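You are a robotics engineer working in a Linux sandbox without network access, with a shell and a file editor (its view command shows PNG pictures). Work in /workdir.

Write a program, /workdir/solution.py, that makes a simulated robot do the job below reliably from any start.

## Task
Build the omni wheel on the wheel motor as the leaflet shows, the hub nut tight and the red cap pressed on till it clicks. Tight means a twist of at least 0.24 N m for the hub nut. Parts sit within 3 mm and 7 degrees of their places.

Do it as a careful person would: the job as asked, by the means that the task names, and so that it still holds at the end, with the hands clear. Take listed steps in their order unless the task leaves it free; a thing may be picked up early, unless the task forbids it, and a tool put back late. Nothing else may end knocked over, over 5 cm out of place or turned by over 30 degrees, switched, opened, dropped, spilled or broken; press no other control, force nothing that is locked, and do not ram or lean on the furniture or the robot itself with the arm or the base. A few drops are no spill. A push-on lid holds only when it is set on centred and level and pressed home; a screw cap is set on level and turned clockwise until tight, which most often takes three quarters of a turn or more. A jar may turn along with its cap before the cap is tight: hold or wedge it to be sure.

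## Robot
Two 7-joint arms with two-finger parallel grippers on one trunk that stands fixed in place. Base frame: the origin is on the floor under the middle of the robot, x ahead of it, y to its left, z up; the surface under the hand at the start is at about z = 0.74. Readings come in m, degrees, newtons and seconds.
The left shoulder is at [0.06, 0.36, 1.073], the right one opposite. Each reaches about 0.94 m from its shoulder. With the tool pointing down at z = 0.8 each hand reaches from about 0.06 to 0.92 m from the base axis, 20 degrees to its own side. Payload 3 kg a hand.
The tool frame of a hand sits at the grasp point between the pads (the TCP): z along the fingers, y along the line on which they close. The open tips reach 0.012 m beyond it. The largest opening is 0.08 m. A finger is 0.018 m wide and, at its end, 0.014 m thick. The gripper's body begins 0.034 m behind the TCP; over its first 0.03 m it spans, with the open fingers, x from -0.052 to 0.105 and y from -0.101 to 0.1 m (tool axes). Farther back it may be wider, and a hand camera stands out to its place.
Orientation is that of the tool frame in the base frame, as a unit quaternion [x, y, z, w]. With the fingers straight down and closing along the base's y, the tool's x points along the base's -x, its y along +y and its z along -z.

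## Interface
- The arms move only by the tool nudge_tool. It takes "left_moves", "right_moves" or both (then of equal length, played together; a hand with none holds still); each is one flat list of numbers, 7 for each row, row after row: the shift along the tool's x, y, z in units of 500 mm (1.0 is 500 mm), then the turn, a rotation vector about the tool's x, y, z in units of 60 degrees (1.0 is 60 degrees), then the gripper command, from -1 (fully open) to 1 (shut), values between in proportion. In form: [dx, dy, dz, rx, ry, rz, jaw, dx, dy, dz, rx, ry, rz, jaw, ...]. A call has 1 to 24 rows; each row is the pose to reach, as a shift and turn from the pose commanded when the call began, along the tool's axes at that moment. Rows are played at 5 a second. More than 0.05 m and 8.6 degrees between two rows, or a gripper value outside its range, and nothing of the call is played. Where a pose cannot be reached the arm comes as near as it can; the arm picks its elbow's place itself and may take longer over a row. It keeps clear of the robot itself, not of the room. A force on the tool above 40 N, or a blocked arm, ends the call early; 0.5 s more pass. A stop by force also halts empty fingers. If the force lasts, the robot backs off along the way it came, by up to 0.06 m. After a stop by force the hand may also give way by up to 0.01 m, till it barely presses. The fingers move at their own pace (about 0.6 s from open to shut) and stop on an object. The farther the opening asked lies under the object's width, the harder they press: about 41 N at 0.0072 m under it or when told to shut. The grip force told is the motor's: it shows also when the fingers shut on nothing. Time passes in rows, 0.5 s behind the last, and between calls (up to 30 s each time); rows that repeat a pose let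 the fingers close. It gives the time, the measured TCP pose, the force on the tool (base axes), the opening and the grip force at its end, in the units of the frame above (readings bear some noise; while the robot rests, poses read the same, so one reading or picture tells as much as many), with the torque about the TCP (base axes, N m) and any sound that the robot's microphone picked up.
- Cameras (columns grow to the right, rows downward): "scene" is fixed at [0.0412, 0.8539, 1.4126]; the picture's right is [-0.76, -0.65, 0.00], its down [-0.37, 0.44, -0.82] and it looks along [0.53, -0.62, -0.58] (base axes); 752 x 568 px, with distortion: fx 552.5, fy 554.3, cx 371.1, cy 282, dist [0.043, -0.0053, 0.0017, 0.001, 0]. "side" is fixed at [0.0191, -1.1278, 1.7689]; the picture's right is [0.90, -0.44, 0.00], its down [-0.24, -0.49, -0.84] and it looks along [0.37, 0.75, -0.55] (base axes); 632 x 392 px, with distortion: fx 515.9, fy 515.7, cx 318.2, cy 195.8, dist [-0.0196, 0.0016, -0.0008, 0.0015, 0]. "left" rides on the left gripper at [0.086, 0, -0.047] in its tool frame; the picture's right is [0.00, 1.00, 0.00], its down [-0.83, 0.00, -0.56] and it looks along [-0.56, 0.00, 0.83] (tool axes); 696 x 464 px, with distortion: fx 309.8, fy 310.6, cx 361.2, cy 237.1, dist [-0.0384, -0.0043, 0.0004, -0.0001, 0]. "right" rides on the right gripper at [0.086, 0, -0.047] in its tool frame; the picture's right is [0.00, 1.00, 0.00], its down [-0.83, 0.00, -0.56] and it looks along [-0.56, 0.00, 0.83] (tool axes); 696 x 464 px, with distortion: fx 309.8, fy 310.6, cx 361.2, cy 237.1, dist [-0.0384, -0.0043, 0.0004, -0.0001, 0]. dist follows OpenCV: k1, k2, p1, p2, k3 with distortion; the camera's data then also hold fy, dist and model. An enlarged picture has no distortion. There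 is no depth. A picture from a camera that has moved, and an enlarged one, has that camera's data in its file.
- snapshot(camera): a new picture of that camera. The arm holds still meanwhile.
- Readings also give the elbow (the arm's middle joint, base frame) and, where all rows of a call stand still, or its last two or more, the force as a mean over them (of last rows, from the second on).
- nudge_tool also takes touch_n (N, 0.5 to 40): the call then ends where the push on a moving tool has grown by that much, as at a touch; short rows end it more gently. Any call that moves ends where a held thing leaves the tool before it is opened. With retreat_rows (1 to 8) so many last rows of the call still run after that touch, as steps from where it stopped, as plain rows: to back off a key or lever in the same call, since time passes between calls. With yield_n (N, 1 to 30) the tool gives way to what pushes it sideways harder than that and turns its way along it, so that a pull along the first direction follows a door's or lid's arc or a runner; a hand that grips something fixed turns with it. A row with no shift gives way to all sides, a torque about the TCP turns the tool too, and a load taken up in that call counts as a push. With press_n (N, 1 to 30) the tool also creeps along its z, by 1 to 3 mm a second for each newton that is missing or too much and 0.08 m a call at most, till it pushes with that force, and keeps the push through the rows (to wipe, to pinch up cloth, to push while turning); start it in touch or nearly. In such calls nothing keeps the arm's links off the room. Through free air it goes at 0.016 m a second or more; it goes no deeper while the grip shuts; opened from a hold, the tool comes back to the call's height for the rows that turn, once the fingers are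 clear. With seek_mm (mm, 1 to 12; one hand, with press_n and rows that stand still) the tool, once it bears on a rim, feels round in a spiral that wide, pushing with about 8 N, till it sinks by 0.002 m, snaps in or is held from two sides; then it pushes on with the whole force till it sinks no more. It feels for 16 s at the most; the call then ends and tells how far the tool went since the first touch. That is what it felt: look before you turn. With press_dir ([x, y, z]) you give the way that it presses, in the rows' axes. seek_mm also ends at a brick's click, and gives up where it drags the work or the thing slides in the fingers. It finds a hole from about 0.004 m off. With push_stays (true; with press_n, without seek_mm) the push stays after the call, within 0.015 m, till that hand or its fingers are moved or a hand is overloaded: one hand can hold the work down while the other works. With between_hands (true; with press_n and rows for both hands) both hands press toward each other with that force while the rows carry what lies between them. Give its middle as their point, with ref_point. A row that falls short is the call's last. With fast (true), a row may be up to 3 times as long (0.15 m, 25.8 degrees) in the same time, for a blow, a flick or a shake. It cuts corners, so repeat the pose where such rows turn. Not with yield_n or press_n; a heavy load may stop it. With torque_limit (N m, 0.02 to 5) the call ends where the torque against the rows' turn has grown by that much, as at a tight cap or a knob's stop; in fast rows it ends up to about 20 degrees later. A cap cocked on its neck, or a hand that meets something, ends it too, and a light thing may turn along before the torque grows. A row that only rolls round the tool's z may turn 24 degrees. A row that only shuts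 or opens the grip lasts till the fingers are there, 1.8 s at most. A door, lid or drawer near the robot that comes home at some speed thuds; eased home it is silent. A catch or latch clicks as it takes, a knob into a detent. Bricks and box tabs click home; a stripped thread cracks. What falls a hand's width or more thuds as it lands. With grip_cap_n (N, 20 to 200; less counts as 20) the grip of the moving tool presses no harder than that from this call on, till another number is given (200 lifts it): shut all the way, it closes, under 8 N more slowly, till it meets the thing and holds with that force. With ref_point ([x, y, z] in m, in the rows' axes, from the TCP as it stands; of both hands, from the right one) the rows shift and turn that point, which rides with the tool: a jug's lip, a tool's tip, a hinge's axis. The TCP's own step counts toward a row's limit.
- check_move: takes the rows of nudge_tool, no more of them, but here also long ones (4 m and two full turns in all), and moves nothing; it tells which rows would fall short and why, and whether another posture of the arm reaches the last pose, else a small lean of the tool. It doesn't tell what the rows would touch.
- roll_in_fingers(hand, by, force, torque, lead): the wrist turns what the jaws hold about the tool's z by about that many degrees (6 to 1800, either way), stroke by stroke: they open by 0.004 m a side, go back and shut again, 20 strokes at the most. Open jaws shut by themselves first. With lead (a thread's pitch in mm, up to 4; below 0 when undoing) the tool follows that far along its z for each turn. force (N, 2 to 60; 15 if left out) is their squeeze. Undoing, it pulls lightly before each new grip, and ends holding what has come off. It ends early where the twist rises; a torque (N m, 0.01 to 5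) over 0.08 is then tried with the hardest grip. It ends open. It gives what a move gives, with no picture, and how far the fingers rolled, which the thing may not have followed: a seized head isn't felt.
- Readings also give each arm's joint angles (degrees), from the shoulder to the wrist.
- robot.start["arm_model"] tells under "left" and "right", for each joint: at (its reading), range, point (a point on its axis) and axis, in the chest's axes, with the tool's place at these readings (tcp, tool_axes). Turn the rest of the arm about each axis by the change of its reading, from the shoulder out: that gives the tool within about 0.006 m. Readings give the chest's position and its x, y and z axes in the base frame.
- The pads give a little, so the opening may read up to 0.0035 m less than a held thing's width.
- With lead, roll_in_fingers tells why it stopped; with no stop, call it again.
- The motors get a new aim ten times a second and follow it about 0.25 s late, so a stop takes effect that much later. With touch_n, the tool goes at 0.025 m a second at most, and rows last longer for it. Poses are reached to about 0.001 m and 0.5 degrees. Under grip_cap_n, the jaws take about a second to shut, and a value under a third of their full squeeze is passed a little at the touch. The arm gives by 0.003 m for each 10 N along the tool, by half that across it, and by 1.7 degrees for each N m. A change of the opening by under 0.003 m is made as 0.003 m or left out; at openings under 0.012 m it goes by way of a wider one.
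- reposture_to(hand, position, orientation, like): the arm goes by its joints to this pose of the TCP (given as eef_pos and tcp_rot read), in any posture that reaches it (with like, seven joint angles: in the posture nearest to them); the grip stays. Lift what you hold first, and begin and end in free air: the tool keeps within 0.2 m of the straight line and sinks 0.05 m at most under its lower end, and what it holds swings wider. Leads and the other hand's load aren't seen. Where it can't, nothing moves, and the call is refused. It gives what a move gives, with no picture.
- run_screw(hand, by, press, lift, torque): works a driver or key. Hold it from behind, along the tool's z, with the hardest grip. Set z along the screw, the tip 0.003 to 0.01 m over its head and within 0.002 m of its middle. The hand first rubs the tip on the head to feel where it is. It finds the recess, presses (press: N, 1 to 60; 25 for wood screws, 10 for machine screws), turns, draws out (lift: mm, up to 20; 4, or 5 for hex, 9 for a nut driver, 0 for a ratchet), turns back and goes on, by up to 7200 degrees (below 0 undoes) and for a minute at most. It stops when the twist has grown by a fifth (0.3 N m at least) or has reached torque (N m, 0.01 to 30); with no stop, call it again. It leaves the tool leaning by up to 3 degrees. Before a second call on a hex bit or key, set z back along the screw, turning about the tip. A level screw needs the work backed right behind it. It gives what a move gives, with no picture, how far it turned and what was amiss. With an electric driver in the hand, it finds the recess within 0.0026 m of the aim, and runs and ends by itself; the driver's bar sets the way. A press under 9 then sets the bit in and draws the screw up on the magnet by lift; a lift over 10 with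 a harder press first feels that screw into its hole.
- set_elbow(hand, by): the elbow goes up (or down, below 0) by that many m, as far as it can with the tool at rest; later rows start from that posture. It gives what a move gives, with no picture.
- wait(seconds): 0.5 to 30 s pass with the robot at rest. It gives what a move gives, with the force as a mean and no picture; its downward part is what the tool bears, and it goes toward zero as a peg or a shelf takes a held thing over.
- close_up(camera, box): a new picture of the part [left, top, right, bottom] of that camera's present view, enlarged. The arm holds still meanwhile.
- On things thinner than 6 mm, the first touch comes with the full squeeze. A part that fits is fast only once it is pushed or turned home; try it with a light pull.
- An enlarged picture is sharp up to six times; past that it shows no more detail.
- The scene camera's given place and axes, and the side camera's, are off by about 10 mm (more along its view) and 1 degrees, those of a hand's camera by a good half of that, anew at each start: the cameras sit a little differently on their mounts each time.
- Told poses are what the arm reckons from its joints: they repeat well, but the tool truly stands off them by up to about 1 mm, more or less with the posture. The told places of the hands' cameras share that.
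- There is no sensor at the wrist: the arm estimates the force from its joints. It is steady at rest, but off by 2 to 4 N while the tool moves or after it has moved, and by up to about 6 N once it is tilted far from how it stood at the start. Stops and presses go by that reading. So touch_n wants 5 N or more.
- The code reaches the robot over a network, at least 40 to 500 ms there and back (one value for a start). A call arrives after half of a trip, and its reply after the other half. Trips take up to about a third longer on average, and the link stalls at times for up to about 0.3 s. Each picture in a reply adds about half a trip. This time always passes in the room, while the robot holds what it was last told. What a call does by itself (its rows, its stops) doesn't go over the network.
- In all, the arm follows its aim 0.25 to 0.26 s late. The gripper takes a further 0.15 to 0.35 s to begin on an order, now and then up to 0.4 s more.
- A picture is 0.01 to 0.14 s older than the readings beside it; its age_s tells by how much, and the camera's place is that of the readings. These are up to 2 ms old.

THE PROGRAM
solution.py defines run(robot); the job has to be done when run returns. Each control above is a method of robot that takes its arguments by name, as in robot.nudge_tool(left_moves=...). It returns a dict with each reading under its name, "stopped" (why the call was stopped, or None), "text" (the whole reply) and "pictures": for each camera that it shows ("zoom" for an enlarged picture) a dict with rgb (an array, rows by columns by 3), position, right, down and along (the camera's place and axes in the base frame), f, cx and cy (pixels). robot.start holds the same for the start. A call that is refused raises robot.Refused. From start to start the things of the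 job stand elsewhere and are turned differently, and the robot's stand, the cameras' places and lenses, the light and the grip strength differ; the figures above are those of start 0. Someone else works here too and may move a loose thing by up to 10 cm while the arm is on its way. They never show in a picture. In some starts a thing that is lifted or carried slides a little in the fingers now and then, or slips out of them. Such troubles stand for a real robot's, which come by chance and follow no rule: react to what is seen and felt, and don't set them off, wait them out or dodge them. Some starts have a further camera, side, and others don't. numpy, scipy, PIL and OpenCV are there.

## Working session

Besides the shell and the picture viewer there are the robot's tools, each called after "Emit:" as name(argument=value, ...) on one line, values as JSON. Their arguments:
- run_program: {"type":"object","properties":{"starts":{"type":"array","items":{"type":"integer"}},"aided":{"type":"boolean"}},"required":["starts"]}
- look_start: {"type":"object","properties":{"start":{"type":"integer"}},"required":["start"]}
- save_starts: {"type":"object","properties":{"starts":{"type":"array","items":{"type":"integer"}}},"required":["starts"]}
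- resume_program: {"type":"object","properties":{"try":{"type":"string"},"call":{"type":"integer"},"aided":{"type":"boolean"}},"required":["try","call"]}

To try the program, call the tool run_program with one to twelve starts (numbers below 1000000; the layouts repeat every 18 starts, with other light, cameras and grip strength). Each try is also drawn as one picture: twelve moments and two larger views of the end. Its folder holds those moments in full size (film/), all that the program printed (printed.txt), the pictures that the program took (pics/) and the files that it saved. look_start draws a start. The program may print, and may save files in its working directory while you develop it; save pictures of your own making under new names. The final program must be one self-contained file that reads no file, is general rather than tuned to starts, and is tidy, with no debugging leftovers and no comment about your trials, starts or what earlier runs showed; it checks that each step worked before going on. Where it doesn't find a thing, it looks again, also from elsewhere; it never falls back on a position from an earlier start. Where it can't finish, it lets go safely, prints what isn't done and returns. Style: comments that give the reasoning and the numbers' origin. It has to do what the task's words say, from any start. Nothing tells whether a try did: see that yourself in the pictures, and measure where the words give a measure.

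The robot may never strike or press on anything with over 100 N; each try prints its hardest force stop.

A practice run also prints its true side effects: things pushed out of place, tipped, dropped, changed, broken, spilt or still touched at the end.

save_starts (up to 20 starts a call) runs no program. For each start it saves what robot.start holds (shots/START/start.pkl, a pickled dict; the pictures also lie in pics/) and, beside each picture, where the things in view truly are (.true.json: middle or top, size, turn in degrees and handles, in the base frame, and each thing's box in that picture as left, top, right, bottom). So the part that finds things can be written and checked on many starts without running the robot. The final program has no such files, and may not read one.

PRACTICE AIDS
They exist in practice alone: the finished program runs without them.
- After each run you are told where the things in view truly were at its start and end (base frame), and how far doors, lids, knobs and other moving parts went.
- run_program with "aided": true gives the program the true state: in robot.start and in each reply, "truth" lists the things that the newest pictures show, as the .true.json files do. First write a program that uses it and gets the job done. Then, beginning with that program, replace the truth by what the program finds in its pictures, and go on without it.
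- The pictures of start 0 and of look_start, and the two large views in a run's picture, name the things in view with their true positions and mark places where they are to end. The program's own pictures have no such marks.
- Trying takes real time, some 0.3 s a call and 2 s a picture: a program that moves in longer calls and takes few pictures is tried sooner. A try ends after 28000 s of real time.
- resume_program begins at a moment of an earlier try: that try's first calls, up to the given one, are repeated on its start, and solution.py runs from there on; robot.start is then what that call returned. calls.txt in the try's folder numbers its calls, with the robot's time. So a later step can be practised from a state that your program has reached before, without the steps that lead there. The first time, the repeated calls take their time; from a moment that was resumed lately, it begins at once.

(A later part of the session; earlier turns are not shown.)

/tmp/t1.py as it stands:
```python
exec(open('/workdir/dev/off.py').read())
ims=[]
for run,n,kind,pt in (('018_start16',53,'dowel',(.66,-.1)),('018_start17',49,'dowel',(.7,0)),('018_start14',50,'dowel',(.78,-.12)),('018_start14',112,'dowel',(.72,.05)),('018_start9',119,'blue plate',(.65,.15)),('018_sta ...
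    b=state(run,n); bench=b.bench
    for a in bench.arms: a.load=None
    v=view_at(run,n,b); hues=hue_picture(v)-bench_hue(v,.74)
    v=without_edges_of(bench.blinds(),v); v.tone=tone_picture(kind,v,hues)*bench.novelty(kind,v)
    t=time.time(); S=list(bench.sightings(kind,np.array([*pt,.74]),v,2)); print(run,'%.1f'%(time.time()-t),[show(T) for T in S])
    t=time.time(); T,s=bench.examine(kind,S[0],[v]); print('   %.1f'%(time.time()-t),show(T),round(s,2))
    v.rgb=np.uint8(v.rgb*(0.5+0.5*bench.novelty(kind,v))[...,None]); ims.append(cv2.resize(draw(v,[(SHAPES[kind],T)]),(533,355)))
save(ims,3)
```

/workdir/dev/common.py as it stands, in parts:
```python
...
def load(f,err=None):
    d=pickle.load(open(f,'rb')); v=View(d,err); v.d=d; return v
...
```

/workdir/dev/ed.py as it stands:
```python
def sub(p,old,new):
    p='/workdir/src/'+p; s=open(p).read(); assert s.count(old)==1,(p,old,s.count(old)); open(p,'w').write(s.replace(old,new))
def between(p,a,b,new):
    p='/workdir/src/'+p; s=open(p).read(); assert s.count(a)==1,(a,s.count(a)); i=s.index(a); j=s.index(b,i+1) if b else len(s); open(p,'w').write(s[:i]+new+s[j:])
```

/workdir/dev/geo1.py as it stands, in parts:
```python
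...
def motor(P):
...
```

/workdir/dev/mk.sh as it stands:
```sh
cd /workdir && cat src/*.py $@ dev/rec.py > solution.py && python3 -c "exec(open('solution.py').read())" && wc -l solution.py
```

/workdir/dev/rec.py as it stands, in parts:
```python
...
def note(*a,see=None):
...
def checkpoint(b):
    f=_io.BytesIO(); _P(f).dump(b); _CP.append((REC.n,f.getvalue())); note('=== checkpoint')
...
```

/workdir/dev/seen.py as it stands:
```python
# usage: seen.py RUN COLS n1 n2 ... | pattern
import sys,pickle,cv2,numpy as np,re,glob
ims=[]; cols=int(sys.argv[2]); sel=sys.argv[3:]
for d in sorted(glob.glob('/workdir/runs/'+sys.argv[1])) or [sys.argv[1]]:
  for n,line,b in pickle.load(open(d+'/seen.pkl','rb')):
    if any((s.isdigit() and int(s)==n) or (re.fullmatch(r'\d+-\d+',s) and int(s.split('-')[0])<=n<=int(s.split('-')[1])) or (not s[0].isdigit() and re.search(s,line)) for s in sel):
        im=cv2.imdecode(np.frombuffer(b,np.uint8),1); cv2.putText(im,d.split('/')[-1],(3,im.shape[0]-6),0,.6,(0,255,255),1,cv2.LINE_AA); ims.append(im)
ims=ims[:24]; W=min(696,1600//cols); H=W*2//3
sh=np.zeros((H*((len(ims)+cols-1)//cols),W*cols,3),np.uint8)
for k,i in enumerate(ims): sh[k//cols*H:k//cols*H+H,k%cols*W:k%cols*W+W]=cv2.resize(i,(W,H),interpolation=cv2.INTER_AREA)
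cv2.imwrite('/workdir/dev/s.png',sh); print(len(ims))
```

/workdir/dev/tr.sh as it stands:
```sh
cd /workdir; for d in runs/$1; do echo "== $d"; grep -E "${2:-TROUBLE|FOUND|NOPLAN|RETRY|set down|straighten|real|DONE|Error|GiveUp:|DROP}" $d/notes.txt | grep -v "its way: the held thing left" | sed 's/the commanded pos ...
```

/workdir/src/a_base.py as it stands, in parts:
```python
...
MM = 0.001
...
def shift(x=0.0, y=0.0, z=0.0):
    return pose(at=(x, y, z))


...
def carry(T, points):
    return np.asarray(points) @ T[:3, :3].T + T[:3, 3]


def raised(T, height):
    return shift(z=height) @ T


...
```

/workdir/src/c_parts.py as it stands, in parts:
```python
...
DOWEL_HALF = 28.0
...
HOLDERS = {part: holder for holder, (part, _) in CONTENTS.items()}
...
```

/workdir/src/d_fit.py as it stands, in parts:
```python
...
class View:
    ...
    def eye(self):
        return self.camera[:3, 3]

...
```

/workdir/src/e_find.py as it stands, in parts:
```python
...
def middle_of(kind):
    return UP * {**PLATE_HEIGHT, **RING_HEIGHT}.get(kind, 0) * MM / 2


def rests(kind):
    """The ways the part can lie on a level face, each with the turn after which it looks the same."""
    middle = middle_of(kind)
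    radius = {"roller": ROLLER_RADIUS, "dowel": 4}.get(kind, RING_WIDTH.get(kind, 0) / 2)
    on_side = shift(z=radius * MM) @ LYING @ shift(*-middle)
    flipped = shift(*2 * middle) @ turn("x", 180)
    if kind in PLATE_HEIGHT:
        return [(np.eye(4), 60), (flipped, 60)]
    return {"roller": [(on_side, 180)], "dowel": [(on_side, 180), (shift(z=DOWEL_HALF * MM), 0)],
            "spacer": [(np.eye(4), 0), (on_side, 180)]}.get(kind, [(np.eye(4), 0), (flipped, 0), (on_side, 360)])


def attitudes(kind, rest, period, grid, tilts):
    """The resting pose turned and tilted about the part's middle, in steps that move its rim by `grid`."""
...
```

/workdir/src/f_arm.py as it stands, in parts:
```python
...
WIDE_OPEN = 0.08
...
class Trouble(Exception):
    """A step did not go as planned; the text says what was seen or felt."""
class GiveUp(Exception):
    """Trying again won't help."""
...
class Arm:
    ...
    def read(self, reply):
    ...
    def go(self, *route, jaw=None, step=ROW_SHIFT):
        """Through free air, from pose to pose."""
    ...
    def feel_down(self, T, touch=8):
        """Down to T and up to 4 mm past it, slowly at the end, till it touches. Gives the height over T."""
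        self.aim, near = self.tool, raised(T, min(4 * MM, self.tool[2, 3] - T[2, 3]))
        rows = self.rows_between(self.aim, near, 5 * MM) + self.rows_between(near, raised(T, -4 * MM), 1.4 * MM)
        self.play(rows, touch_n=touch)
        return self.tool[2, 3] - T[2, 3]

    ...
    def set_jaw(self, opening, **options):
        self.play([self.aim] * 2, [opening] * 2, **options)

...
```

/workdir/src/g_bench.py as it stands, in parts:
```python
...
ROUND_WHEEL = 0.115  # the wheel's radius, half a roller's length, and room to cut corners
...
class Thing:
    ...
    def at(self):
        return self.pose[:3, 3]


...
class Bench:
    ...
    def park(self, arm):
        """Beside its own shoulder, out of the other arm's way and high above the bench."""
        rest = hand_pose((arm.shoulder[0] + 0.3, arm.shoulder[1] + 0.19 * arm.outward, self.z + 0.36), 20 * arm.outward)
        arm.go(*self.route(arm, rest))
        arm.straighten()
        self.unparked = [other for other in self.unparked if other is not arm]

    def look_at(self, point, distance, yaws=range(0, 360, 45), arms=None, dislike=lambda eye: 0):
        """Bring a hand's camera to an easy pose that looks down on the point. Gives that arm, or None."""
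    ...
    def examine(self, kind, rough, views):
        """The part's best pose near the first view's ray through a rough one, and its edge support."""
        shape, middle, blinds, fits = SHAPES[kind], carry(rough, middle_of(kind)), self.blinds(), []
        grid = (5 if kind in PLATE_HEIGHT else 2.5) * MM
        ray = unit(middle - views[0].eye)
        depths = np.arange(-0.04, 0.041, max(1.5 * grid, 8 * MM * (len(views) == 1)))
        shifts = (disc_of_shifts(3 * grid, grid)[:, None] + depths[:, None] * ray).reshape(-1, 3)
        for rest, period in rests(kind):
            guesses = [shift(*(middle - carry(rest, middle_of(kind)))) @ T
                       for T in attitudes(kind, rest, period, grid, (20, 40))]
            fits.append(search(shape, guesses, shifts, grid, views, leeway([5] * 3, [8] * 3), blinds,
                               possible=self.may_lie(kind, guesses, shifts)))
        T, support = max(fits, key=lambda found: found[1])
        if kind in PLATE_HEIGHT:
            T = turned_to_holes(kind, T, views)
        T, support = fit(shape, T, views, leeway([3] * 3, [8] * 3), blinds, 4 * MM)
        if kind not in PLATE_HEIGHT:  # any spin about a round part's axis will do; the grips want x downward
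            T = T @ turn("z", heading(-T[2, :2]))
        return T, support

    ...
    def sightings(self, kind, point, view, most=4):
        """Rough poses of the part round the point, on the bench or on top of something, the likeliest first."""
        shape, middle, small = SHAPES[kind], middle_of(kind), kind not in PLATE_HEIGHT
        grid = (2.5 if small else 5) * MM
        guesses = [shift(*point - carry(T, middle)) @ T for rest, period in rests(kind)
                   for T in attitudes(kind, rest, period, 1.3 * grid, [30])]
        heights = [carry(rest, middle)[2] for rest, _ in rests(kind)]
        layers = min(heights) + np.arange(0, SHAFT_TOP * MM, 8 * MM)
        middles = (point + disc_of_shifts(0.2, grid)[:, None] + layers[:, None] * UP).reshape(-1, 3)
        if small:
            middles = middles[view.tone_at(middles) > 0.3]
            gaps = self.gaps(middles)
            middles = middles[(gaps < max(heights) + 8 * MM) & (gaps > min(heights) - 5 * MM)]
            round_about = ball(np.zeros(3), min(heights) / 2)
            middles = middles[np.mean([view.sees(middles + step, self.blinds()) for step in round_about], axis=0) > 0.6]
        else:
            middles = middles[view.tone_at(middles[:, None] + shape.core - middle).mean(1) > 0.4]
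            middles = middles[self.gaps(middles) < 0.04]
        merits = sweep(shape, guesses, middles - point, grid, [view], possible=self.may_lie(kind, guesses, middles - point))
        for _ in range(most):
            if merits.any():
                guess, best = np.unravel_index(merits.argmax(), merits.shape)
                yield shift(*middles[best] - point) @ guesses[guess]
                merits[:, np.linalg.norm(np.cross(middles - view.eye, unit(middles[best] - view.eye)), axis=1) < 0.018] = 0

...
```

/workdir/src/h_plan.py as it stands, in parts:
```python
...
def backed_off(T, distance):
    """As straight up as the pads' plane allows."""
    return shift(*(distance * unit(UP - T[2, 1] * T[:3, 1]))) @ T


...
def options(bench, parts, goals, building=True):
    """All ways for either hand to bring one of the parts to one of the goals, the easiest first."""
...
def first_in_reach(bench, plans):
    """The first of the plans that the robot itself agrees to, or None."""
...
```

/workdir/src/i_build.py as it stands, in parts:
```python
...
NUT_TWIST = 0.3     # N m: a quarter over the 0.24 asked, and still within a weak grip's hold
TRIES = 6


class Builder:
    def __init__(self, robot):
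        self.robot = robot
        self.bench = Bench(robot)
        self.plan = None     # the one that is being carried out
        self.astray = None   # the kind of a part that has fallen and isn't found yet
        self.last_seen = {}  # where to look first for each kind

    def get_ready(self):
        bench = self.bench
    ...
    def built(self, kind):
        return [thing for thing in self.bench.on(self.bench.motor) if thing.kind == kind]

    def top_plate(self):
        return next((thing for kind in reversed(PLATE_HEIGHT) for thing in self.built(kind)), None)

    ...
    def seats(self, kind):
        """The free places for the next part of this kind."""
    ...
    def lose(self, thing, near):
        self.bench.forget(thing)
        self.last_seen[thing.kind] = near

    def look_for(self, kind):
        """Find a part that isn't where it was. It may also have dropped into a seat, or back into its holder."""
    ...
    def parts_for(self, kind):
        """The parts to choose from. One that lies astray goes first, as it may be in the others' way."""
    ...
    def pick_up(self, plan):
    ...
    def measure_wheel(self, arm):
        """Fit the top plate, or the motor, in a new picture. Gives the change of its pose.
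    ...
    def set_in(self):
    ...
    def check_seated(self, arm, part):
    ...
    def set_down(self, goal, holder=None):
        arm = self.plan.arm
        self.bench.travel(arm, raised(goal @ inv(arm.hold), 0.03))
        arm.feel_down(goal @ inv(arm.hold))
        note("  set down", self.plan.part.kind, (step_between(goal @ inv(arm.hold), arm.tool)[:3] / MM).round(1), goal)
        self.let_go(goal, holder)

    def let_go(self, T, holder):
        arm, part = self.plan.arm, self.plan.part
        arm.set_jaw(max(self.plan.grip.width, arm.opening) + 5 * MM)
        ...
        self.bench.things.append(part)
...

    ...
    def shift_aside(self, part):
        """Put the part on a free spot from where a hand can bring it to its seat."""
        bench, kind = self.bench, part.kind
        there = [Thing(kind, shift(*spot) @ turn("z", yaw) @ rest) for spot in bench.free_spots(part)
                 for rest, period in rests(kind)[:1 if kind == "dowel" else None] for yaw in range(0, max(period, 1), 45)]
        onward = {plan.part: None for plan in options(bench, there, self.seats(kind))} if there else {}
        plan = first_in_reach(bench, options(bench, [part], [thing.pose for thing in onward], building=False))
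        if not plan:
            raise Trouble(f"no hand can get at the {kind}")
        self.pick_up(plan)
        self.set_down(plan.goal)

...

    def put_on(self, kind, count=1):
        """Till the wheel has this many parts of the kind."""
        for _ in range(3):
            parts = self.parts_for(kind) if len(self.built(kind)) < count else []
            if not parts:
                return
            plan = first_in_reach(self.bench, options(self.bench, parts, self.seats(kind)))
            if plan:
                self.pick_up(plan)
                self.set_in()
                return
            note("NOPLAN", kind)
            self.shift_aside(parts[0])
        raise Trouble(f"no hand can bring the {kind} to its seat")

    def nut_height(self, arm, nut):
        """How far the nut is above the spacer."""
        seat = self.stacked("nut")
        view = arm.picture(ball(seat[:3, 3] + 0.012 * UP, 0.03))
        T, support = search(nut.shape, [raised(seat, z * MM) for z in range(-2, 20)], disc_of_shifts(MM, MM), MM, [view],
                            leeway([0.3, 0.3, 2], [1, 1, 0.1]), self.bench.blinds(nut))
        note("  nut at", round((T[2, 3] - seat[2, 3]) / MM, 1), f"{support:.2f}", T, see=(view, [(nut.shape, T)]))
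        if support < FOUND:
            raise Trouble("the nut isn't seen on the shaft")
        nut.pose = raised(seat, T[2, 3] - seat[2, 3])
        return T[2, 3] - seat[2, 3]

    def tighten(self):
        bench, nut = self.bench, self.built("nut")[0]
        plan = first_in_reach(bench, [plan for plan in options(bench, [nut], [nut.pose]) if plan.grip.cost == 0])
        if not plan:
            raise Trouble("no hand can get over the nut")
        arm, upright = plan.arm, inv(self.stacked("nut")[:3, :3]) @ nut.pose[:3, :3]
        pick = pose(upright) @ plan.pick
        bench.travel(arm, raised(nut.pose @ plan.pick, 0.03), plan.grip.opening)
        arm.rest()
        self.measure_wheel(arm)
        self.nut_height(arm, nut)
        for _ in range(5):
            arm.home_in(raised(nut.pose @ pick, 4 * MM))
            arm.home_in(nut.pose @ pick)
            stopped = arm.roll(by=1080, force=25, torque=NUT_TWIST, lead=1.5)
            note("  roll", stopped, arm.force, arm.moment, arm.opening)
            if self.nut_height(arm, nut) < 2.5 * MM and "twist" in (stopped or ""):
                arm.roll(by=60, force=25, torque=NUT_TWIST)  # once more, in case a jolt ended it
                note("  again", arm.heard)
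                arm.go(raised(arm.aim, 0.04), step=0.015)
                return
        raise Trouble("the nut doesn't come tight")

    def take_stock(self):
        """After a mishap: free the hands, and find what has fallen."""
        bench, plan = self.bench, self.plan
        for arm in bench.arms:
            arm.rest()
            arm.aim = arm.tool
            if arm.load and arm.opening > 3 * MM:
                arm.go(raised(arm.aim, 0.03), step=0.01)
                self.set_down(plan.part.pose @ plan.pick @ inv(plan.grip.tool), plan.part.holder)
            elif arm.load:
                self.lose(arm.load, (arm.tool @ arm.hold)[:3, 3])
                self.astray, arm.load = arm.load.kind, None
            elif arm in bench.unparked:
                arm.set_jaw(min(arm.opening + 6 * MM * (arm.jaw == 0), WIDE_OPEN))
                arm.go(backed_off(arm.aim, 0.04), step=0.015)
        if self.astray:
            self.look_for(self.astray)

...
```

View /workdir/dev/s.png

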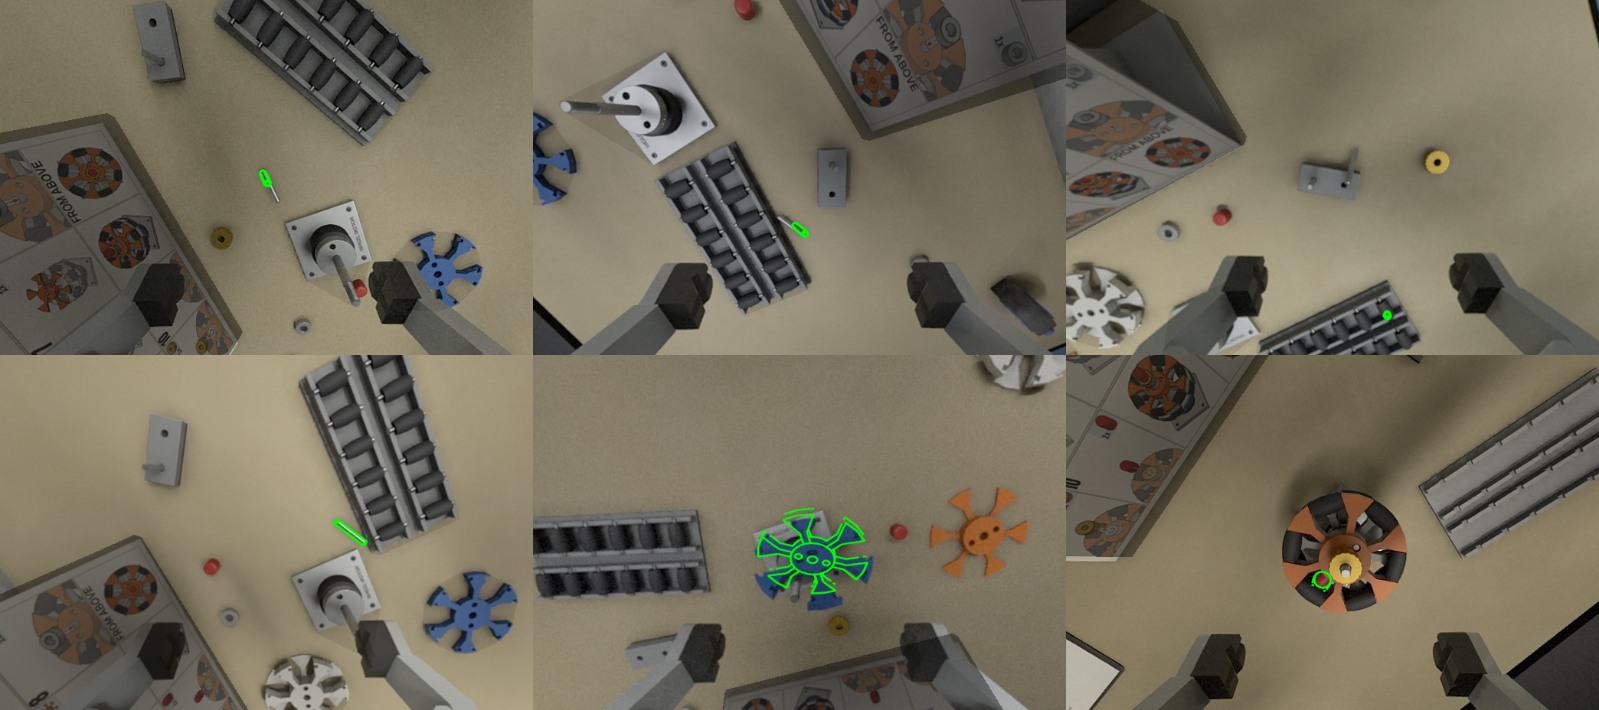

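```bash
cd /workdir; cat > /tmp/e.py <<'EOF'
exec(open('/workdir/dev/ed.py').read())
sub('e_find.py','''    return {"roller": [(on_side, 180)], "dowel": [(on_side, 180), (shift(z=DOWEL_HALF * MM), 0)],
            "spacer": [(np.eye(4), 0), (on_side, 180)]}.get(kind, [(np.eye(4), 0), (flipped, 0), (on_side, 360)])''',
'''    if kind in HOLDERS:
        return [(on_side, 180)]
    return [(np.eye(4), 0), (on_side, 180)] if kind == "spacer" else [(np.eye(4), 0), (flipped, 0), (on_side, 360)]''')
sub('g_bench.py','''        for rest, period in rests(kind):
            guesses = [shift(*(middle - carry(rest, middle_of(kind)))) @ T
                       for T in attitudes(kind, rest, period, grid, (20, 40))]
            fits.append(''','''        lying = [[shift(*(middle - carry(rest, middle_of(kind)))) @ T for T in attitudes(kind, rest, period, grid, (20, 40))]
                 for rest, period in rests(kind)]
        for guesses in [[rough], *lying]:
            fits.append(''')
sub('g_bench.py','(gaps < max(heights) + 8 * MM)','(gaps < max(heights) + 0.012)')
sub('i_build.py','rests(kind)[:1 if kind == "dowel" else None]','rests(kind)')
sub('i_build.py','''TRIES = 6
''','''TRIES = 6           # for each step
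# The leaflet's order: each kind of part, and how many of it the wheel then has.
LEAFLET = (("dowel", 2), ("blue plate", 1), ("roller", 6), ("white plate", 1), ("roller", 12),
           ("orange plate", 1), ("spacer", 1), ("nut", 1), ("cap", 1))
''')
sub('i_build.py','''        self.last_seen = {}  # where to look first for each kind
''','''        self.last_seen = {}  # where to look first for each kind
        self.tight = False   # the nut
''')
between('i_build.py','    def put_on(','    def nut_height','''    def put_on(self, kind):
        for _ in range(3):
            parts = self.parts_for(kind)
            if not parts:  # it was found in its seat
                return
            plan = first_in_reach(self.bench, options(self.bench, parts, self.seats(kind)))
            if plan:
                self.pick_up(plan)
                self.set_in()
                return
            note("NOPLAN", kind)
            self.shift_aside(parts[0])
        raise Trouble(f"no hand can bring the {kind} to its seat")

''')
between('i_build.py','    def take_stock(',None,'''    def lacking(self):
        """The kinds of part that the wheel still lacks, in the leaflet's order."""
        return [kind for kind, count in LEAFLET if len(self.built(kind)) < count]

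    def next_step(self):
        for kind in self.lacking()[:1]:
            note("STEP", kind, len(self.built(kind)) + 1)
            if kind == "cap" and not self.tight:
                self.tighten()
            else:
                self.put_on(kind)

    # ---- mishaps

    def free_hands(self):
        """Put a held part back where it came from, and draw the fingers out of whatever they are in."""
        bench, plan = self.bench, self.plan
        for arm in bench.arms:
            arm.rest()
            arm.aim = arm.tool
            if arm.load and arm.opening > 3 * MM:
                arm.go(raised(arm.aim, 0.03), step=0.01)
                self.set_down(plan.part.pose @ plan.pick @ inv(plan.grip.tool), plan.part.holder)
            elif arm.load:
                self.lose(arm.load, (arm.tool @ arm.hold)[:3, 3])
                self.astray, arm.load = arm.load.kind, None
            elif arm in bench.unparked:
                arm.set_jaw(min(arm.opening + 6 * MM * (arm.jaw == 0), WIDE_OPEN))
                arm.go(backed_off(arm.aim, 0.04), step=0.015)

    def check_open_rollers(self):
        """Till the next plate shuts them in, a falling part can knock rollers out of their notches."""
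        plate = self.top_plate()
        rollers = [roller for roller in self.built("roller") if roller.at[2] > plate.at[2]]
        arm = self.bench.look_at(plate.at, 0.26) if rollers else None
        if arm:
            arm.rest()
            self.measure_wheel(arm)
            for roller in rollers:
                self.check_seated(arm, roller)

    def take_stock(self):
        self.free_hands()
        if self.astray:
            fell_at = self.last_seen[self.astray]
            self.look_for(self.astray)
            if np.linalg.norm((fell_at - self.bench.motor.at)[:2]) < ROUND_WHEEL:
                self.check_open_rollers()

    def persist(self, step):
        for attempt in range(TRIES):
            try:
                checkpoint(self)
                if attempt:
                    self.take_stock()
                return step()
            except (Trouble, self.robot.Refused) as trouble:
                note("TROUBLE", trouble)
                reason = trouble
        raise GiveUp(reason)

    def build(self):
        self.persist(self.get_ready)
        self.persist(self.clear_round_motor)
        for _ in range(40):  # twenty parts and the nut's tightening, and about as many to do over
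            if self.lacking():
                self.persist(self.next_step)

    def stand_clear(self):
        """A part that can't go back to its place is lowered where it is till it touches, and left there."""
        bench = self.bench
        if self.lacking():
            with suppress(Trouble, self.robot.Refused):
                self.free_hands()
        for arm in bench.unparked * 2:
            with suppress(Trouble, self.robot.Refused):
                if arm.load:
                    arm.feel_down(raised(arm.aim, bench.z - arm.aim[2, 3]))
                    self.let_go(arm.tool @ arm.hold, None)
                if arm in bench.unparked:
                    bench.park(arm)

    def undone(self):
        counts = dict(LEAFLET)
        return ([f"{counts[kind] - len(self.built(kind))} x {kind} not fitted" for kind in counts if kind in self.lacking()]
                + ["the nut is not tight"] * (not self.tight))


def run(robot):
    builder = Builder(robot)
    try:
        builder.build()
    except GiveUp as reason:
        note("GiveUp:", reason)
        print(f"Giving up: {reason}.")
    finally:
        builder.stand_clear()
    if builder.undone():
        print("Not done:", "; ".join(builder.undone()))
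    else:
        note("DONE")
        print("The wheel is built, the nut is tight and the cap has clicked.")
''')
EOF
python3 /tmp/e.py; python3 /tmp/t1.py; grep -n "def built" -A3 src/i_build.py
```

```text
018_start16 15.5 ['[670.  -82.5 744. ] yaw 98.3 tilt 90.00', '[667.5 -62.5 744. ] yaw 98.3 tilt 90.00']
   0.3 [675.8 -80.7 744.5] yaw 94.9 tilt 88.44 0.49
018_start17 15.5 ['[632.5 -50.  744. ] yaw 107.2 tilt 90.00', '[630. -25. 760.] yaw 98.3 tilt 60.00']
   0.8 [635.9 -46.3 752.2] yaw 108.1 tilt 83.75 0.47
018_start14 3.0 ['[582.5 -90.  784. ] yaw -10.3 tilt 120.00', '[ 805.  -147.5  760. ] yaw -37.1 tilt 120.00']
   1.0 [588.  -92.8 798.5] yaw -15.1 tilt 133.44 0.59
018_start14 12.9 ['[607.5 105.  744. ] yaw 116.1 tilt 90.00', '[600. 120. 752.] yaw 116.1 tilt 90.00']
   1.0 [608.5 106.6 742.3] yaw 119.1 tilt 86.73 0.81
018_start9 17.5 ['[662.4 163.2 791.2] yaw 53.6 tilt 150.00', '[675. 140. 740.] yaw 40.2 tilt 0.00']
   6.2 [660.4 161.9 794.6] yaw 55.6 tilt 154.49 0.3
018_start13 2.4 ['[544.1 160.9 749.3] yaw 4.1 tilt 30.00', '[548.  135.7 832.8] yaw -93.5 tilt 60.00']
   1.8 [558.6 140.2 799.6] yaw -67.0 tilt 131.71 0.9
42:    def built(self, kind):
43-        return [thing for thing in self.bench.on(self.bench.motor) if thing.kind == kind]
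44-
45-    def top_plate(self):
```

```bash
cd /workdir; sh dev/mk.sh
```

```text
2096 solution.py
```

Emit:
run_program(starts=[19,24,26,27,28,29,30,31])

```text
start 19: the program ran to its end; ended at 2048 s after 766 calls; force stops 0; side effects: none; picture: runs/021_start19/film.png
truly, at the start (base frame, m): blue star plate middle [0.478, 0.143, 0.746], turned -64.0 degrees; white star plate middle [0.493, 0.356, 0.751], turned -99.0 degrees; orange star plate middle [0.732, 0.248, 0.747], turned 156.0 degrees; rubber roller middle [0.565, -0.174, 0.759], turned -2.0 degrees; rubber roller middle [0.564, -0.216, 0.759], turned -2.0 degrees; rubber roller middle [0.562, -0.258, 0.759], turned -2.0 degrees; rubber roller middle [0.56, -0.3, 0.759], turned -2.0 degrees; rubber roller middle [0.559, -0.342, 0.759], turned -2.0 degrees; rubber roller middle [0.557, -0.384, 0.759], turned -2.0 degrees; rubber roller middle [0.633, -0.176, 0.759], turned -2.0 degrees; rubber roller middle [0.632, -0.218, 0.759], turned -2.0 degrees; rubber roller middle [0.63, -0.26, 0.759], turned -2.0 degrees; rubber roller middle [0.628, -0.302, 0.759], turned -2.0 degrees; rubber roller middle [0.627, -0.344, 0.759], turned -2.0 degrees; rubber roller middle [0.625, -0.386, 0.759], turned -2.0 degrees; drive dowel middle [0.712, -0.333, 0.772], turned -54.0 degrees
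truly, at the end (base frame, m): blue star plate middle [0.615, -0.01, 0.798], turned -90.0 degrees; white star plate middle [0.615, -0.01, 0.815], turned -90.0 degrees; orange star plate middle [0.615, -0.01, 0.833], turned 90.0 degrees; rubber roller middle [0.584, -0.063, 0.801], turned -30.0 degrees; rubber roller middle [0.646, 0.044, 0.801], turned -30.0 degrees; rubber roller middle [0.616, -0.072, 0.823], turned 0.0 degrees; rubber roller middle [0.553, -0.01, 0.801], turned -89.0 degrees; rubber roller middle [0.584, 0.044, 0.801], turned 30.0 degrees; rubber roller middle [0.677, -0.01, 0.801], turned 91.0 degrees; rubber roller middle [0.647, -0.063, 0.801], turned 30.0 degrees; rubber roller middle [0.616, 0.052, 0.823], turned -180.0 degrees; rubber roller middle [0.669, 0.021, 0.823], turned 120.0 degrees; rubber roller middle [0.562, -0.041, 0.823], turned -60.0 degrees; rubber roller middle [0.562, 0.021, 0.823], turned 60.0 degrees; rubber roller middle [0.669, -0.041, 0.823], turned 60.0 degrees; drive dowel middle [0.615, -0.029, 0.81], turned -29.0 degrees
Not done: 1 x cap not fitted; the nut is not tight

start 24: the program ran to its end; ended at 1840 s after 745 calls; force stops 0; side effects: none; picture: runs/021_start24/film.png
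truly, at the start (base frame, m): blue star plate middle [0.535, 0.37, 0.746], turned -90.0 degrees; white star plate middle [0.368, 0.46, 0.751], turned 178.0 degrees; orange star plate middle [0.692, 0.49, 0.747], turned -89.0 degrees; rubber roller middle [0.498, -0.004, 0.759], turned 3.0 degrees; rubber roller middle [0.499, -0.046, 0.759], turned 3.0 degrees; rubber roller middle [0.501, -0.088, 0.759], turned 3.0 degrees; rubber roller middle [0.503, -0.13, 0.759], turned 3.0 degrees; rubber roller middle [0.505, -0.172, 0.759], turned 3.0 degrees; rubber roller middle [0.507, -0.214, 0.759], turned 3.0 degrees; rubber roller middle [0.565, -0.001, 0.759], turned 3.0 degrees; rubber roller middle [0.567, -0.043, 0.759], turned 3.0 degrees; rubber roller middle [0.569, -0.085, 0.759], turned 3.0 degrees; rubber roller middle [0.571, -0.127, 0.759], turned 3.0 degrees; rubber roller middle [0.573, -0.169, 0.759], turned 3.0 degrees; rubber roller middle [0.575, -0.211, 0.759], turned 3.0 degrees; drive dowel middle [0.761, -0.108, 0.772], turned -114.0 degrees
truly, at the end (base frame, m): blue star plate middle [0.565, 0.19, 0.798], turned -89.0 degrees; white star plate middle [0.565, 0.19, 0.815], turned 92.0 degrees; orange star plate middle [0.565, 0.19, 0.833], turned -88.0 degrees; rubber roller middle [0.532, 0.242, 0.801], turned 32.0 degrees; rubber roller middle [0.503, 0.188, 0.801], turned 91.0 degrees; rubber roller middle [0.511, 0.219, 0.823], turned 62.0 degrees; rubber roller middle [0.627, 0.191, 0.801], turned 92.0 degrees; rubber roller middle [0.535, 0.135, 0.801], turned -28.0 degrees; rubber roller middle [0.597, 0.137, 0.801], turned 32.0 degrees; rubber roller middle [0.594, 0.244, 0.801], turned -29.0 degrees; rubber roller middle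 [0.563, 0.252, 0.823], turned 2.0 degrees; rubber roller middle [0.617, 0.223, 0.823], turned -58.0 degrees; rubber roller middle [0.512, 0.158, 0.823], turned 121.0 degrees; rubber roller middle [0.62, 0.161, 0.823], turned 62.0 degrees; rubber roller middle [0.567, 0.128, 0.823], turned 1.0 degrees; drive dowel middle [0.565, 0.171, 0.81], turned -104.0 degrees
Not done: 1 x cap not fitted; the nut is not tight

start 26: the program ran to its end; ended at 254 s after 164 calls; force stops 0; side effects: none; picture: runs/021_start26/film.png
truly, at the start (base frame, m): blue star plate middle [0.441, 0.176, 0.746], turned 35.0 degrees; white star plate middle [0.378, 0.465, 0.751], turned -105.0 degrees; orange star plate middle [0.637, 0.353, 0.747], turned -170.0 degrees; rubber roller middle [0.345, -0.032, 0.759], turned 31.0 degrees; rubber roller middle [0.367, -0.068, 0.759], turned 31.0 degrees; rubber roller middle [0.389, -0.103, 0.759], turned 31.0 degrees; rubber roller middle [0.411, -0.139, 0.759], turned 31.0 degrees; rubber roller middle [0.433, -0.175, 0.759], turned 31.0 degrees; rubber roller middle [0.455, -0.211, 0.759], turned 31.0 degrees; rubber roller middle [0.403, 0.004, 0.759], turned 31.0 degrees; rubber roller middle [0.425, -0.032, 0.759], turned 31.0 degrees; rubber roller middle [0.447, -0.068, 0.759], turned 31.0 degrees; rubber roller middle [0.469, -0.104, 0.759], turned 31.0 degrees; rubber roller middle [0.491, -0.14, 0.759], turned 31.0 degrees; rubber roller middle [0.513, -0.175, 0.759], turned 31.0 degrees; drive dowel middle [0.645, -0.199, 0.772], turned -105.0 degrees
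truly, at the end (base frame, m): blue star plate middle [0.441, 0.176, 0.746], turned 35.0 degrees; white star plate middle [0.378, 0.465, 0.751], turned -105.0 degrees; orange star plate middle [0.637, 0.353, 0.747], turned -170.0 degrees; rubber roller middle [0.345, -0.032, 0.759], turned 31.0 degrees; rubber roller middle [0.367, -0.068, 0.759], turned 31.0 degrees; rubber roller middle [0.389, -0.103, 0.759], turned 31.0 degrees; rubber roller middle [0.411, -0.139, 0.759], turned 31.0 degrees; rubber roller middle [0.433, -0.175, 0.759], turned 31.0 degrees; rubber roller middle [0.455, -0.211, 0.759], turned 31.0 degrees; rubber roller middle [0.403, 0.004, 0.759], turned 31.0 degrees; rubber roller middle [0.425, -0.032, 0.759], turned 31.0 degrees; rubber roller middle [0.447, -0.068, 0.759], turned 31.0 degrees; rubber roller middle [0.469, -0.104, 0.759], turned 31.0 degrees; rubber roller middle [0.491, -0.14, 0.759], turned 31.0 degrees; rubber roller middle [0.513, -0.175, 0.759], turned 31.0 degrees; drive dowel middle [0.613, -0.111, 0.768], turned -107.0 degrees
Giving up: no hand can get at the dowel.
Not done: 1 x dowel not fitted; 1 x blue plate not fitted; 12 x roller not fitted; 1 x white plate not fitted; 1 x orange plate not fitted; 1 x spacer not fitted; 1 x nut not fitted; 1 x cap not fitted; the nut is not tight

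start 27: the program ran to its end; ended at 1767 s after 750 calls; force stops 0; side effects: omni nut is still touched; picture: runs/021_start27/film.png
truly, at the start (base frame, m): blue star plate middle [0.51, 0.289, 0.746], turned -165.0 degrees; white star plate middle [0.475, 0.508, 0.751], turned 86.0 degrees; orange star plate middle [0.721, 0.405, 0.747], turned -76.0 degrees; rubber roller middle [0.575, -0.013, 0.759], turned -16.0 degrees; rubber roller middle [0.563, -0.054, 0.759], turned -16.0 degrees; rubber roller middle [0.552, -0.094, 0.759], turned -16.0 degrees; rubber roller middle [0.54, -0.134, 0.759], turned -16.0 degrees; rubber roller middle [0.528, -0.175, 0.759], turned -16.0 degrees; rubber roller middle [0.517, -0.215, 0.759], turned -16.0 degrees; rubber roller middle [0.64, -0.032, 0.759], turned -16.0 degrees; rubber roller middle [0.628, -0.073, 0.759], turned -16.0 degrees; rubber roller middle [0.617, -0.113, 0.759], turned -16.0 degrees; rubber roller middle [0.605, -0.153, 0.759], turned -16.0 degrees; rubber roller middle [0.594, -0.194, 0.759], turned -16.0 degrees; rubber roller middle [0.582, -0.234, 0.759], turned -16.0 degrees; drive dowel middle [0.75, -0.123, 0.772], turned -96.0 degrees
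truly, at the end (base frame, m): blue star plate middle [0.665, 0.14, 0.798], turned -89.0 degrees; white star plate middle [0.665, 0.14, 0.815], turned 91.0 degrees; orange star plate middle [0.665, 0.14, 0.833], turned -89.0 degrees; rubber roller middle [0.696, 0.194, 0.801], turned -29.0 degrees; rubber roller middle [0.603, 0.139, 0.801], turned 91.0 degrees; rubber roller middle [0.727, 0.142, 0.801], turned -89.0 degrees; rubber roller middle [0.663, 0.202, 0.823], turned 1.0 degrees; rubber roller middle [0.697, 0.087, 0.801], turned 31.0 degrees; rubber roller middle [0.636, 0.086, 0.801], turned -29.0 degrees; rubber roller middle [0.634, 0.193, 0.801], turned 31.0 degrees; rubber roller middle [0.611, 0.17, 0.823], turned 61.0 degrees; rubber roller middle [0.718, 0.172, 0.823], turned -59.0 degrees; rubber roller middle [0.72, 0.111, 0.823], turned -119.0 degrees; rubber roller middle [0.612, 0.109, 0.823], turned -59.0 degrees; rubber roller middle [0.667, 0.079, 0.823], turned 1.0 degrees; drive dowel middle [0.665, 0.121, 0.81], turned -15.0 degrees
Giving up: the left arm stopped on its way: the arm fell short.
Not done: 1 x cap not fitted; the nut is not tight

start 28: the program ran to its end; ended at 1684 s after 795 calls; force stops 0; side effects: none; picture: runs/021_start28/film.png
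truly, at the start (base frame, m): blue star plate middle [0.67, 0.223, 0.746], turned 3.0 degrees; white star plate middle [0.572, 0.428, 0.751], turned -61.0 degrees; orange star plate middle [0.851, 0.233, 0.747], turned 177.0 degrees; rubber roller middle [0.633, -0.107, 0.759], turned -20.0 degrees; rubber roller middle [0.619, -0.146, 0.759], turned -20.0 degrees; rubber roller middle [0.604, -0.186, 0.759], turned -20.0 degrees; rubber roller middle [0.589, -0.225, 0.759], turned -20.0 degrees; rubber roller middle [0.575, -0.264, 0.759], turned -20.0 degrees; rubber roller middle [0.56, -0.304, 0.759], turned -20.0 degrees; rubber roller middle [0.697, -0.131, 0.759], turned -20.0 degrees; rubber roller middle [0.682, -0.17, 0.759], turned -20.0 degrees; rubber roller middle [0.668, -0.209, 0.759], turned -20.0 degrees; rubber roller middle [0.653, -0.249, 0.759], turned -20.0 degrees; rubber roller middle [0.639, -0.288, 0.759], turned -20.0 degrees; rubber roller middle [0.624, -0.327, 0.759], turned -20.0 degrees; drive dowel middle [0.814, -0.133, 0.772], turned -103.0 degrees
truly, at the end (base frame, m): blue star plate middle [0.715, 0.04, 0.798], turned -92.0 degrees; white star plate middle [0.715, 0.04, 0.815], turned -92.0 degrees; orange star plate middle [0.715, 0.04, 0.833], turned -93.0 degrees; rubber roller middle [0.682, -0.012, 0.801], turned -32.0 degrees; rubber roller middle [0.748, 0.092, 0.801], turned -33.0 degrees; rubber roller middle [0.777, 0.037, 0.801], turned -92.0 degrees; rubber roller middle [0.712, -0.022, 0.823], turned -3.0 degrees; rubber roller middle [0.687, 0.095, 0.801], turned -152.0 degrees; rubber roller middle [0.653, 0.043, 0.801], turned -92.0 degrees; rubber roller middle [0.743, -0.015, 0.801], turned 28.0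 degrees; rubber roller middle [0.718, 0.102, 0.823], turned -2.0 degrees; rubber roller middle [0.77, 0.069, 0.823], turned -62.0 degrees; rubber roller middle [0.768, 0.007, 0.823], turned 57.0 degrees; rubber roller middle [0.663, 0.073, 0.823], turned -123.0 degrees; rubber roller middle [0.66, 0.011, 0.823], turned -63.0 degrees; drive dowel middle [0.715, 0.021, 0.81], turned -79.0 degrees
Not done: 1 x cap not fitted; the nut is not tight

start 29: the program ran to its end; ended at 2035 s after 730 calls; force stops 0; side effects: none; picture: runs/021_start29/film.png
truly, at the start (base frame, m): blue star plate middle [0.566, 0.305, 0.746], turned -96.0 degrees; white star plate middle [0.372, 0.4, 0.751], turned 22.0 degrees; orange star plate middle [0.822, 0.378, 0.747], turned 113.0 degrees; rubber roller middle [0.511, -0.015, 0.759], turned -12.0 degrees; rubber roller middle [0.502, -0.056, 0.759], turned -12.0 degrees; rubber roller middle [0.493, -0.097, 0.759], turned -12.0 degrees; rubber roller middle [0.484, -0.138, 0.759], turned -12.0 degrees; rubber roller middle [0.475, -0.179, 0.759], turned -12.0 degrees; rubber roller middle [0.467, -0.221, 0.759], turned -12.0 degrees; rubber roller middle [0.577, -0.03, 0.759], turned -12.0 degrees; rubber roller middle [0.569, -0.071, 0.759], turned -12.0 degrees; rubber roller middle [0.56, -0.112, 0.759], turned -12.0 degrees; rubber roller middle [0.551, -0.153, 0.759], turned -12.0 degrees; rubber roller middle [0.542, -0.194, 0.759], turned -12.0 degrees; rubber roller middle [0.533, -0.235, 0.759], turned -12.0 degrees; drive dowel middle [0.738, -0.069, 0.772], turned -78.0 degrees
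truly, at the end (base frame, m): blue star plate middle [0.615, 0.09, 0.798], turned -89.0 degrees; white star plate middle [0.615, 0.09, 0.815], turned -90.0 degrees; orange star plate middle [0.615, 0.09, 0.833], turned 91.0 degrees; rubber roller middle [0.646, 0.037, 0.801], turned 30.0 degrees; rubber roller middle [0.554, 0.089, 0.801], turned -90.0 degrees; rubber roller middle [0.646, 0.144, 0.801], turned -30.0 degrees; rubber roller middle [0.615, 0.152, 0.823], turned 0.0 degrees; rubber roller middle [0.584, 0.143, 0.801], turned -149.0 degrees; rubber roller middle [0.616, 0.028, 0.823], turned 0.0 degrees; rubber roller middle [0.585, 0.036, 0.801], turned -30.0 degrees; rubber roller middle [0.677, 0.09, 0.801], turned 90.0 degrees; rubber roller middle [0.561, 0.121, 0.823], turned 60.0 degrees; rubber roller middle [0.668, 0.122, 0.823], turned 120.0 degrees; rubber roller middle [0.561, 0.059, 0.823], turned -59.0 degrees; rubber roller middle [0.669, 0.059, 0.823], turned 60.0 degrees; drive dowel middle [0.615, 0.071, 0.81], turned -31.0 degrees
Not done: 1 x cap not fitted; the nut is not tight

start 30: the program ran to its end; ended at 1882 s after 736 calls; force stops 0; side effects: none; picture: runs/021_start30/film.png
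truly, at the start (base frame, m): blue star plate middle [0.438, 0.185, 0.746], turned 170.0 degrees; white star plate middle [0.573, 0.44, 0.751], turned 178.0 degrees; orange star plate middle [0.63, 0.238, 0.747], turned -104.0 degrees; rubber roller middle [0.485, -0.1, 0.759], turned -9.0 degrees; rubber roller middle [0.479, -0.142, 0.759], turned -9.0 degrees; rubber roller middle [0.472, -0.183, 0.759], turned -9.0 degrees; rubber roller middle [0.466, -0.225, 0.759], turned -9.0 degrees; rubber roller middle [0.459, -0.266, 0.759], turned -9.0 degrees; rubber roller middle [0.453, -0.308, 0.759], turned -9.0 degrees; rubber roller middle [0.552, -0.111, 0.759], turned -9.0 degrees; rubber roller middle [0.546, -0.152, 0.759], turned -9.0 degrees; rubber roller middle [0.539, -0.194, 0.759], turned -9.0 degrees; rubber roller middle [0.533, -0.235, 0.759], turned -9.0 degrees; rubber roller middle [0.526, -0.277, 0.759], turned -9.0 degrees; rubber roller middle [0.52, -0.318, 0.759], turned -9.0 degrees; drive dowel middle [0.83, -0.176, 0.772], turned -97.0 degrees
truly, at the end (base frame, m): blue star plate middle [0.615, 0.04, 0.798], turned 91.0 degrees; white star plate middle [0.615, 0.04, 0.815], turned 91.0 degrees; orange star plate middle [0.615, 0.04, 0.833], turned -89.0 degrees; rubber roller middle [0.646, 0.094, 0.801], turned -29.0 degrees; rubber roller middle [0.584, 0.093, 0.801], turned -149.0 degrees; rubber roller middle [0.554, 0.039, 0.801], turned -89.0 degrees; rubber roller middle [0.677, 0.041, 0.801], turned 91.0 degrees; rubber roller middle [0.616, -0.022, 0.823], turned 1.0 degrees; rubber roller middle [0.669, 0.071, 0.823], turned 121.0 degrees; rubber roller middle [0.586, -0.014, 0.801], turned -29.0 degrees; rubber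 roller middle [0.614, 0.102, 0.823], turned 1.0 degrees; rubber roller middle [0.561, 0.07, 0.823], turned -119.0 degrees; rubber roller middle [0.562, 0.009, 0.823], turned -59.0 degrees; rubber roller middle [0.67, 0.01, 0.823], turned 61.0 degrees; rubber roller middle [0.648, -0.012, 0.801], turned 31.0 degrees; drive dowel middle [0.615, 0.021, 0.81], turned -60.0 degrees
Not done: 1 x cap not fitted; the nut is not tight

start 31: the program ran to its end; ended at 1991 s after 729 calls; force stops 0; side effects: none; picture: runs/021_start31/film.png
truly, at the start (base frame, m): blue star plate middle [0.426, 0.197, 0.746], turned 47.0 degrees; white star plate middle [0.423, 0.498, 0.751], turned -75.0 degrees; orange star plate middle [0.675, 0.395, 0.747], turned -117.0 degrees; rubber roller middle [0.433, -0.038, 0.759], turned -13.0 degrees; rubber roller middle [0.423, -0.079, 0.759], turned -13.0 degrees; rubber roller middle [0.413, -0.12, 0.759], turned -13.0 degrees; rubber roller middle [0.403, -0.161, 0.759], turned -13.0 degrees; rubber roller middle [0.394, -0.202, 0.759], turned -13.0 degrees; rubber roller middle [0.384, -0.243, 0.759], turned -13.0 degrees; rubber roller middle [0.499, -0.054, 0.759], turned -13.0 degrees; rubber roller middle [0.489, -0.095, 0.759], turned -13.0 degrees; rubber roller middle [0.479, -0.136, 0.759], turned -13.0 degrees; rubber roller middle [0.469, -0.177, 0.759], turned -13.0 degrees; rubber roller middle [0.46, -0.218, 0.759], turned -13.0 degrees; rubber roller middle [0.45, -0.258, 0.759], turned -13.0 degrees; drive dowel middle [0.669, -0.159, 0.772], turned -78.0 degrees
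truly, at the end (base frame, m): blue star plate middle [0.565, 0.09, 0.798], turned 92.0 degrees; white star plate middle [0.565, 0.09, 0.815], turned -88.0 degrees; orange star plate middle [0.565, 0.09, 0.833], turned -88.0 degrees; rubber roller middle [0.598, 0.037, 0.801], turned 32.0 degrees; rubber roller middle [0.503, 0.088, 0.801], turned -89.0 degrees; rubber roller middle [0.533, 0.143, 0.801], turned 31.0 degrees; rubber roller middle [0.511, 0.12, 0.823], turned 62.0 degrees; rubber roller middle [0.513, 0.058, 0.823], turned -58.0 degrees; rubber roller middle [0.62, 0.06, 0.823], turned 62.0 degrees; rubber roller middle [0.536, 0.036, 0.801], turned -28.0 degrees; rubber roller middle [0.563, 0.152, 0.823], turned 2.0 degrees; rubber roller middle [0.618, 0.123, 0.823], turned -58.0 degrees; rubber roller middle [0.627, 0.092, 0.801], turned 92.0 degrees; rubber roller middle [0.595, 0.144, 0.801], turned 152.0 degrees; rubber roller middle [0.567, 0.028, 0.823], turned 2.0 degrees; drive dowel middle [0.565, 0.071, 0.81], turned -32.0 degrees
Not done: 1 x cap not fitted; the nut is not tight
```

```bash
cd /workdir; cat > /tmp/e.py <<'EOF'
exec(open('/workdir/dev/ed.py').read())
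sub('i_build.py','''                note("  again", arm.heard)
''','''                note("  again", arm.heard)
                self.tight = True
''')
EOF
python3 /tmp/e.py; sh dev/tr.sh '021*' | cut -c1-120 | awk 'NR<70'; grep -h -B3 -A12 -m1 "  roll" runs/021_start27/notes.txt | cut -c1-220; python3 dev/seen.py 021_start26 4 'look|second'
```

```text
== runs/021_start19
44  TROUBLE the right in row 5 (right hand): the held thing left the tool;
53  FOUND dowel [ 705.8 -267.3 743.1] y88.3 t89.2 None
53  NOPLAN dowel
71  set down dowel [390. 0. 743.3] y135.0 t90.0
432  straighten right [ 109. 44. -147. 148. 23. 73. -33.]
766  real 2252 cpu 136
== runs/021_start24
84  TROUBLE the blue plate isn't where it was
95  FOUND blue plate [581.8 347.3 741.1] y87.1 t0.2 None
745  real 1943 cpu 132
== runs/021_start26
48  set down nut [510. 300. 738.3] y-15.0 t0.0
66  set down cap [670. 200. 738.3] y15.0 t0.0
103  TROUBLE the right in row 12 (right hand): the held thing left the tool;
128  FOUND dowel [402.1 -79.8 746.1] y121.7 t89.4 None
128  NOPLAN dowel
131  TROUBLE no hand can get at the dowel
159  GiveUp: no hand can get at the dowel
164  real 272 cpu 89
== runs/021_start27
444  straighten right [ 107. 44. -146. 147. 24. 73. -34.]
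730  TROUBLE the nut doesn't come tight
733  TROUBLE the left arm stopped on its way: the arm fell short
745  GiveUp: the left arm stopped on its way: the arm fell short
750  real 2125 cpu 112
== runs/021_start28
51  set down nut [490. -60. 740.] y180.0 t0.0
330  NOPLAN roller
346  set down roller [510. 60. 751.] y0.0 t90.0
350  straighten right [ 48. -80. -53. 143. -54. 102. 39.]
419  NOPLAN roller
437  set down roller [510. 60. 751.] y0.0 t90.0
795  real 1938 cpu 132
== runs/021_start29
730  real 2101 cpu 118
== runs/021_start30
396  straighten right [ 107. 43. -146. 147. 24. 73. -35.]
736  real 2204 cpu 113
== runs/021_start31
729  real 2348 cpu 119
473 636s   wheel orange plate 0.83 [665.3 140.2 825.6] y-88.6 t0.0
474 636s   nut at 10.1 0.83 [665.  140.2 859.7] y90.0 t0.2
477 704s    TEXT fingers rolled: 1080.0 | strokes: 7
477 704s   roll None [-1.4  0.4  2.8] [-0.03 -0.14  0.  ] 0.0506
478 704s   nut at 5.7 0.83 [665.1 139.4 855.3] y90.0 t0.1
481 777s    TEXT fingers rolled: 1080.0 | strokes: 7
481 777s   roll None [-3.4 -0.5  1.8] [ 0.06 -0.35 -0.13] 0.0506
482 777s   nut at 1.5 0.85 [665.2 139.4 851. ] y90.0 t0.1
485 796s    TEXT fingers rolled: 11.0 | strokes: 2 | stopped: the twist at the wrist rose to the torque asked for
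485 796s   roll the twist at the wrist rose to the torque asked for [-2.2  0.3  1.7] [ 0.   -0.21 -0.08] 0.0507
486 796s   nut at 1.3 0.83 [665.1 140.7 850.9] y90.0 t0.5
487 809s    TEXT fingers rolled: 1.0 | strokes: 2 | stopped: the twist at the wrist rose to the torque asked for
487 809s   again 
488 810s === checkpoint
488 810s STEP cap 1
489 810s plan nut left cost -2.12 of 1152 -60/0 -60/0
11
```

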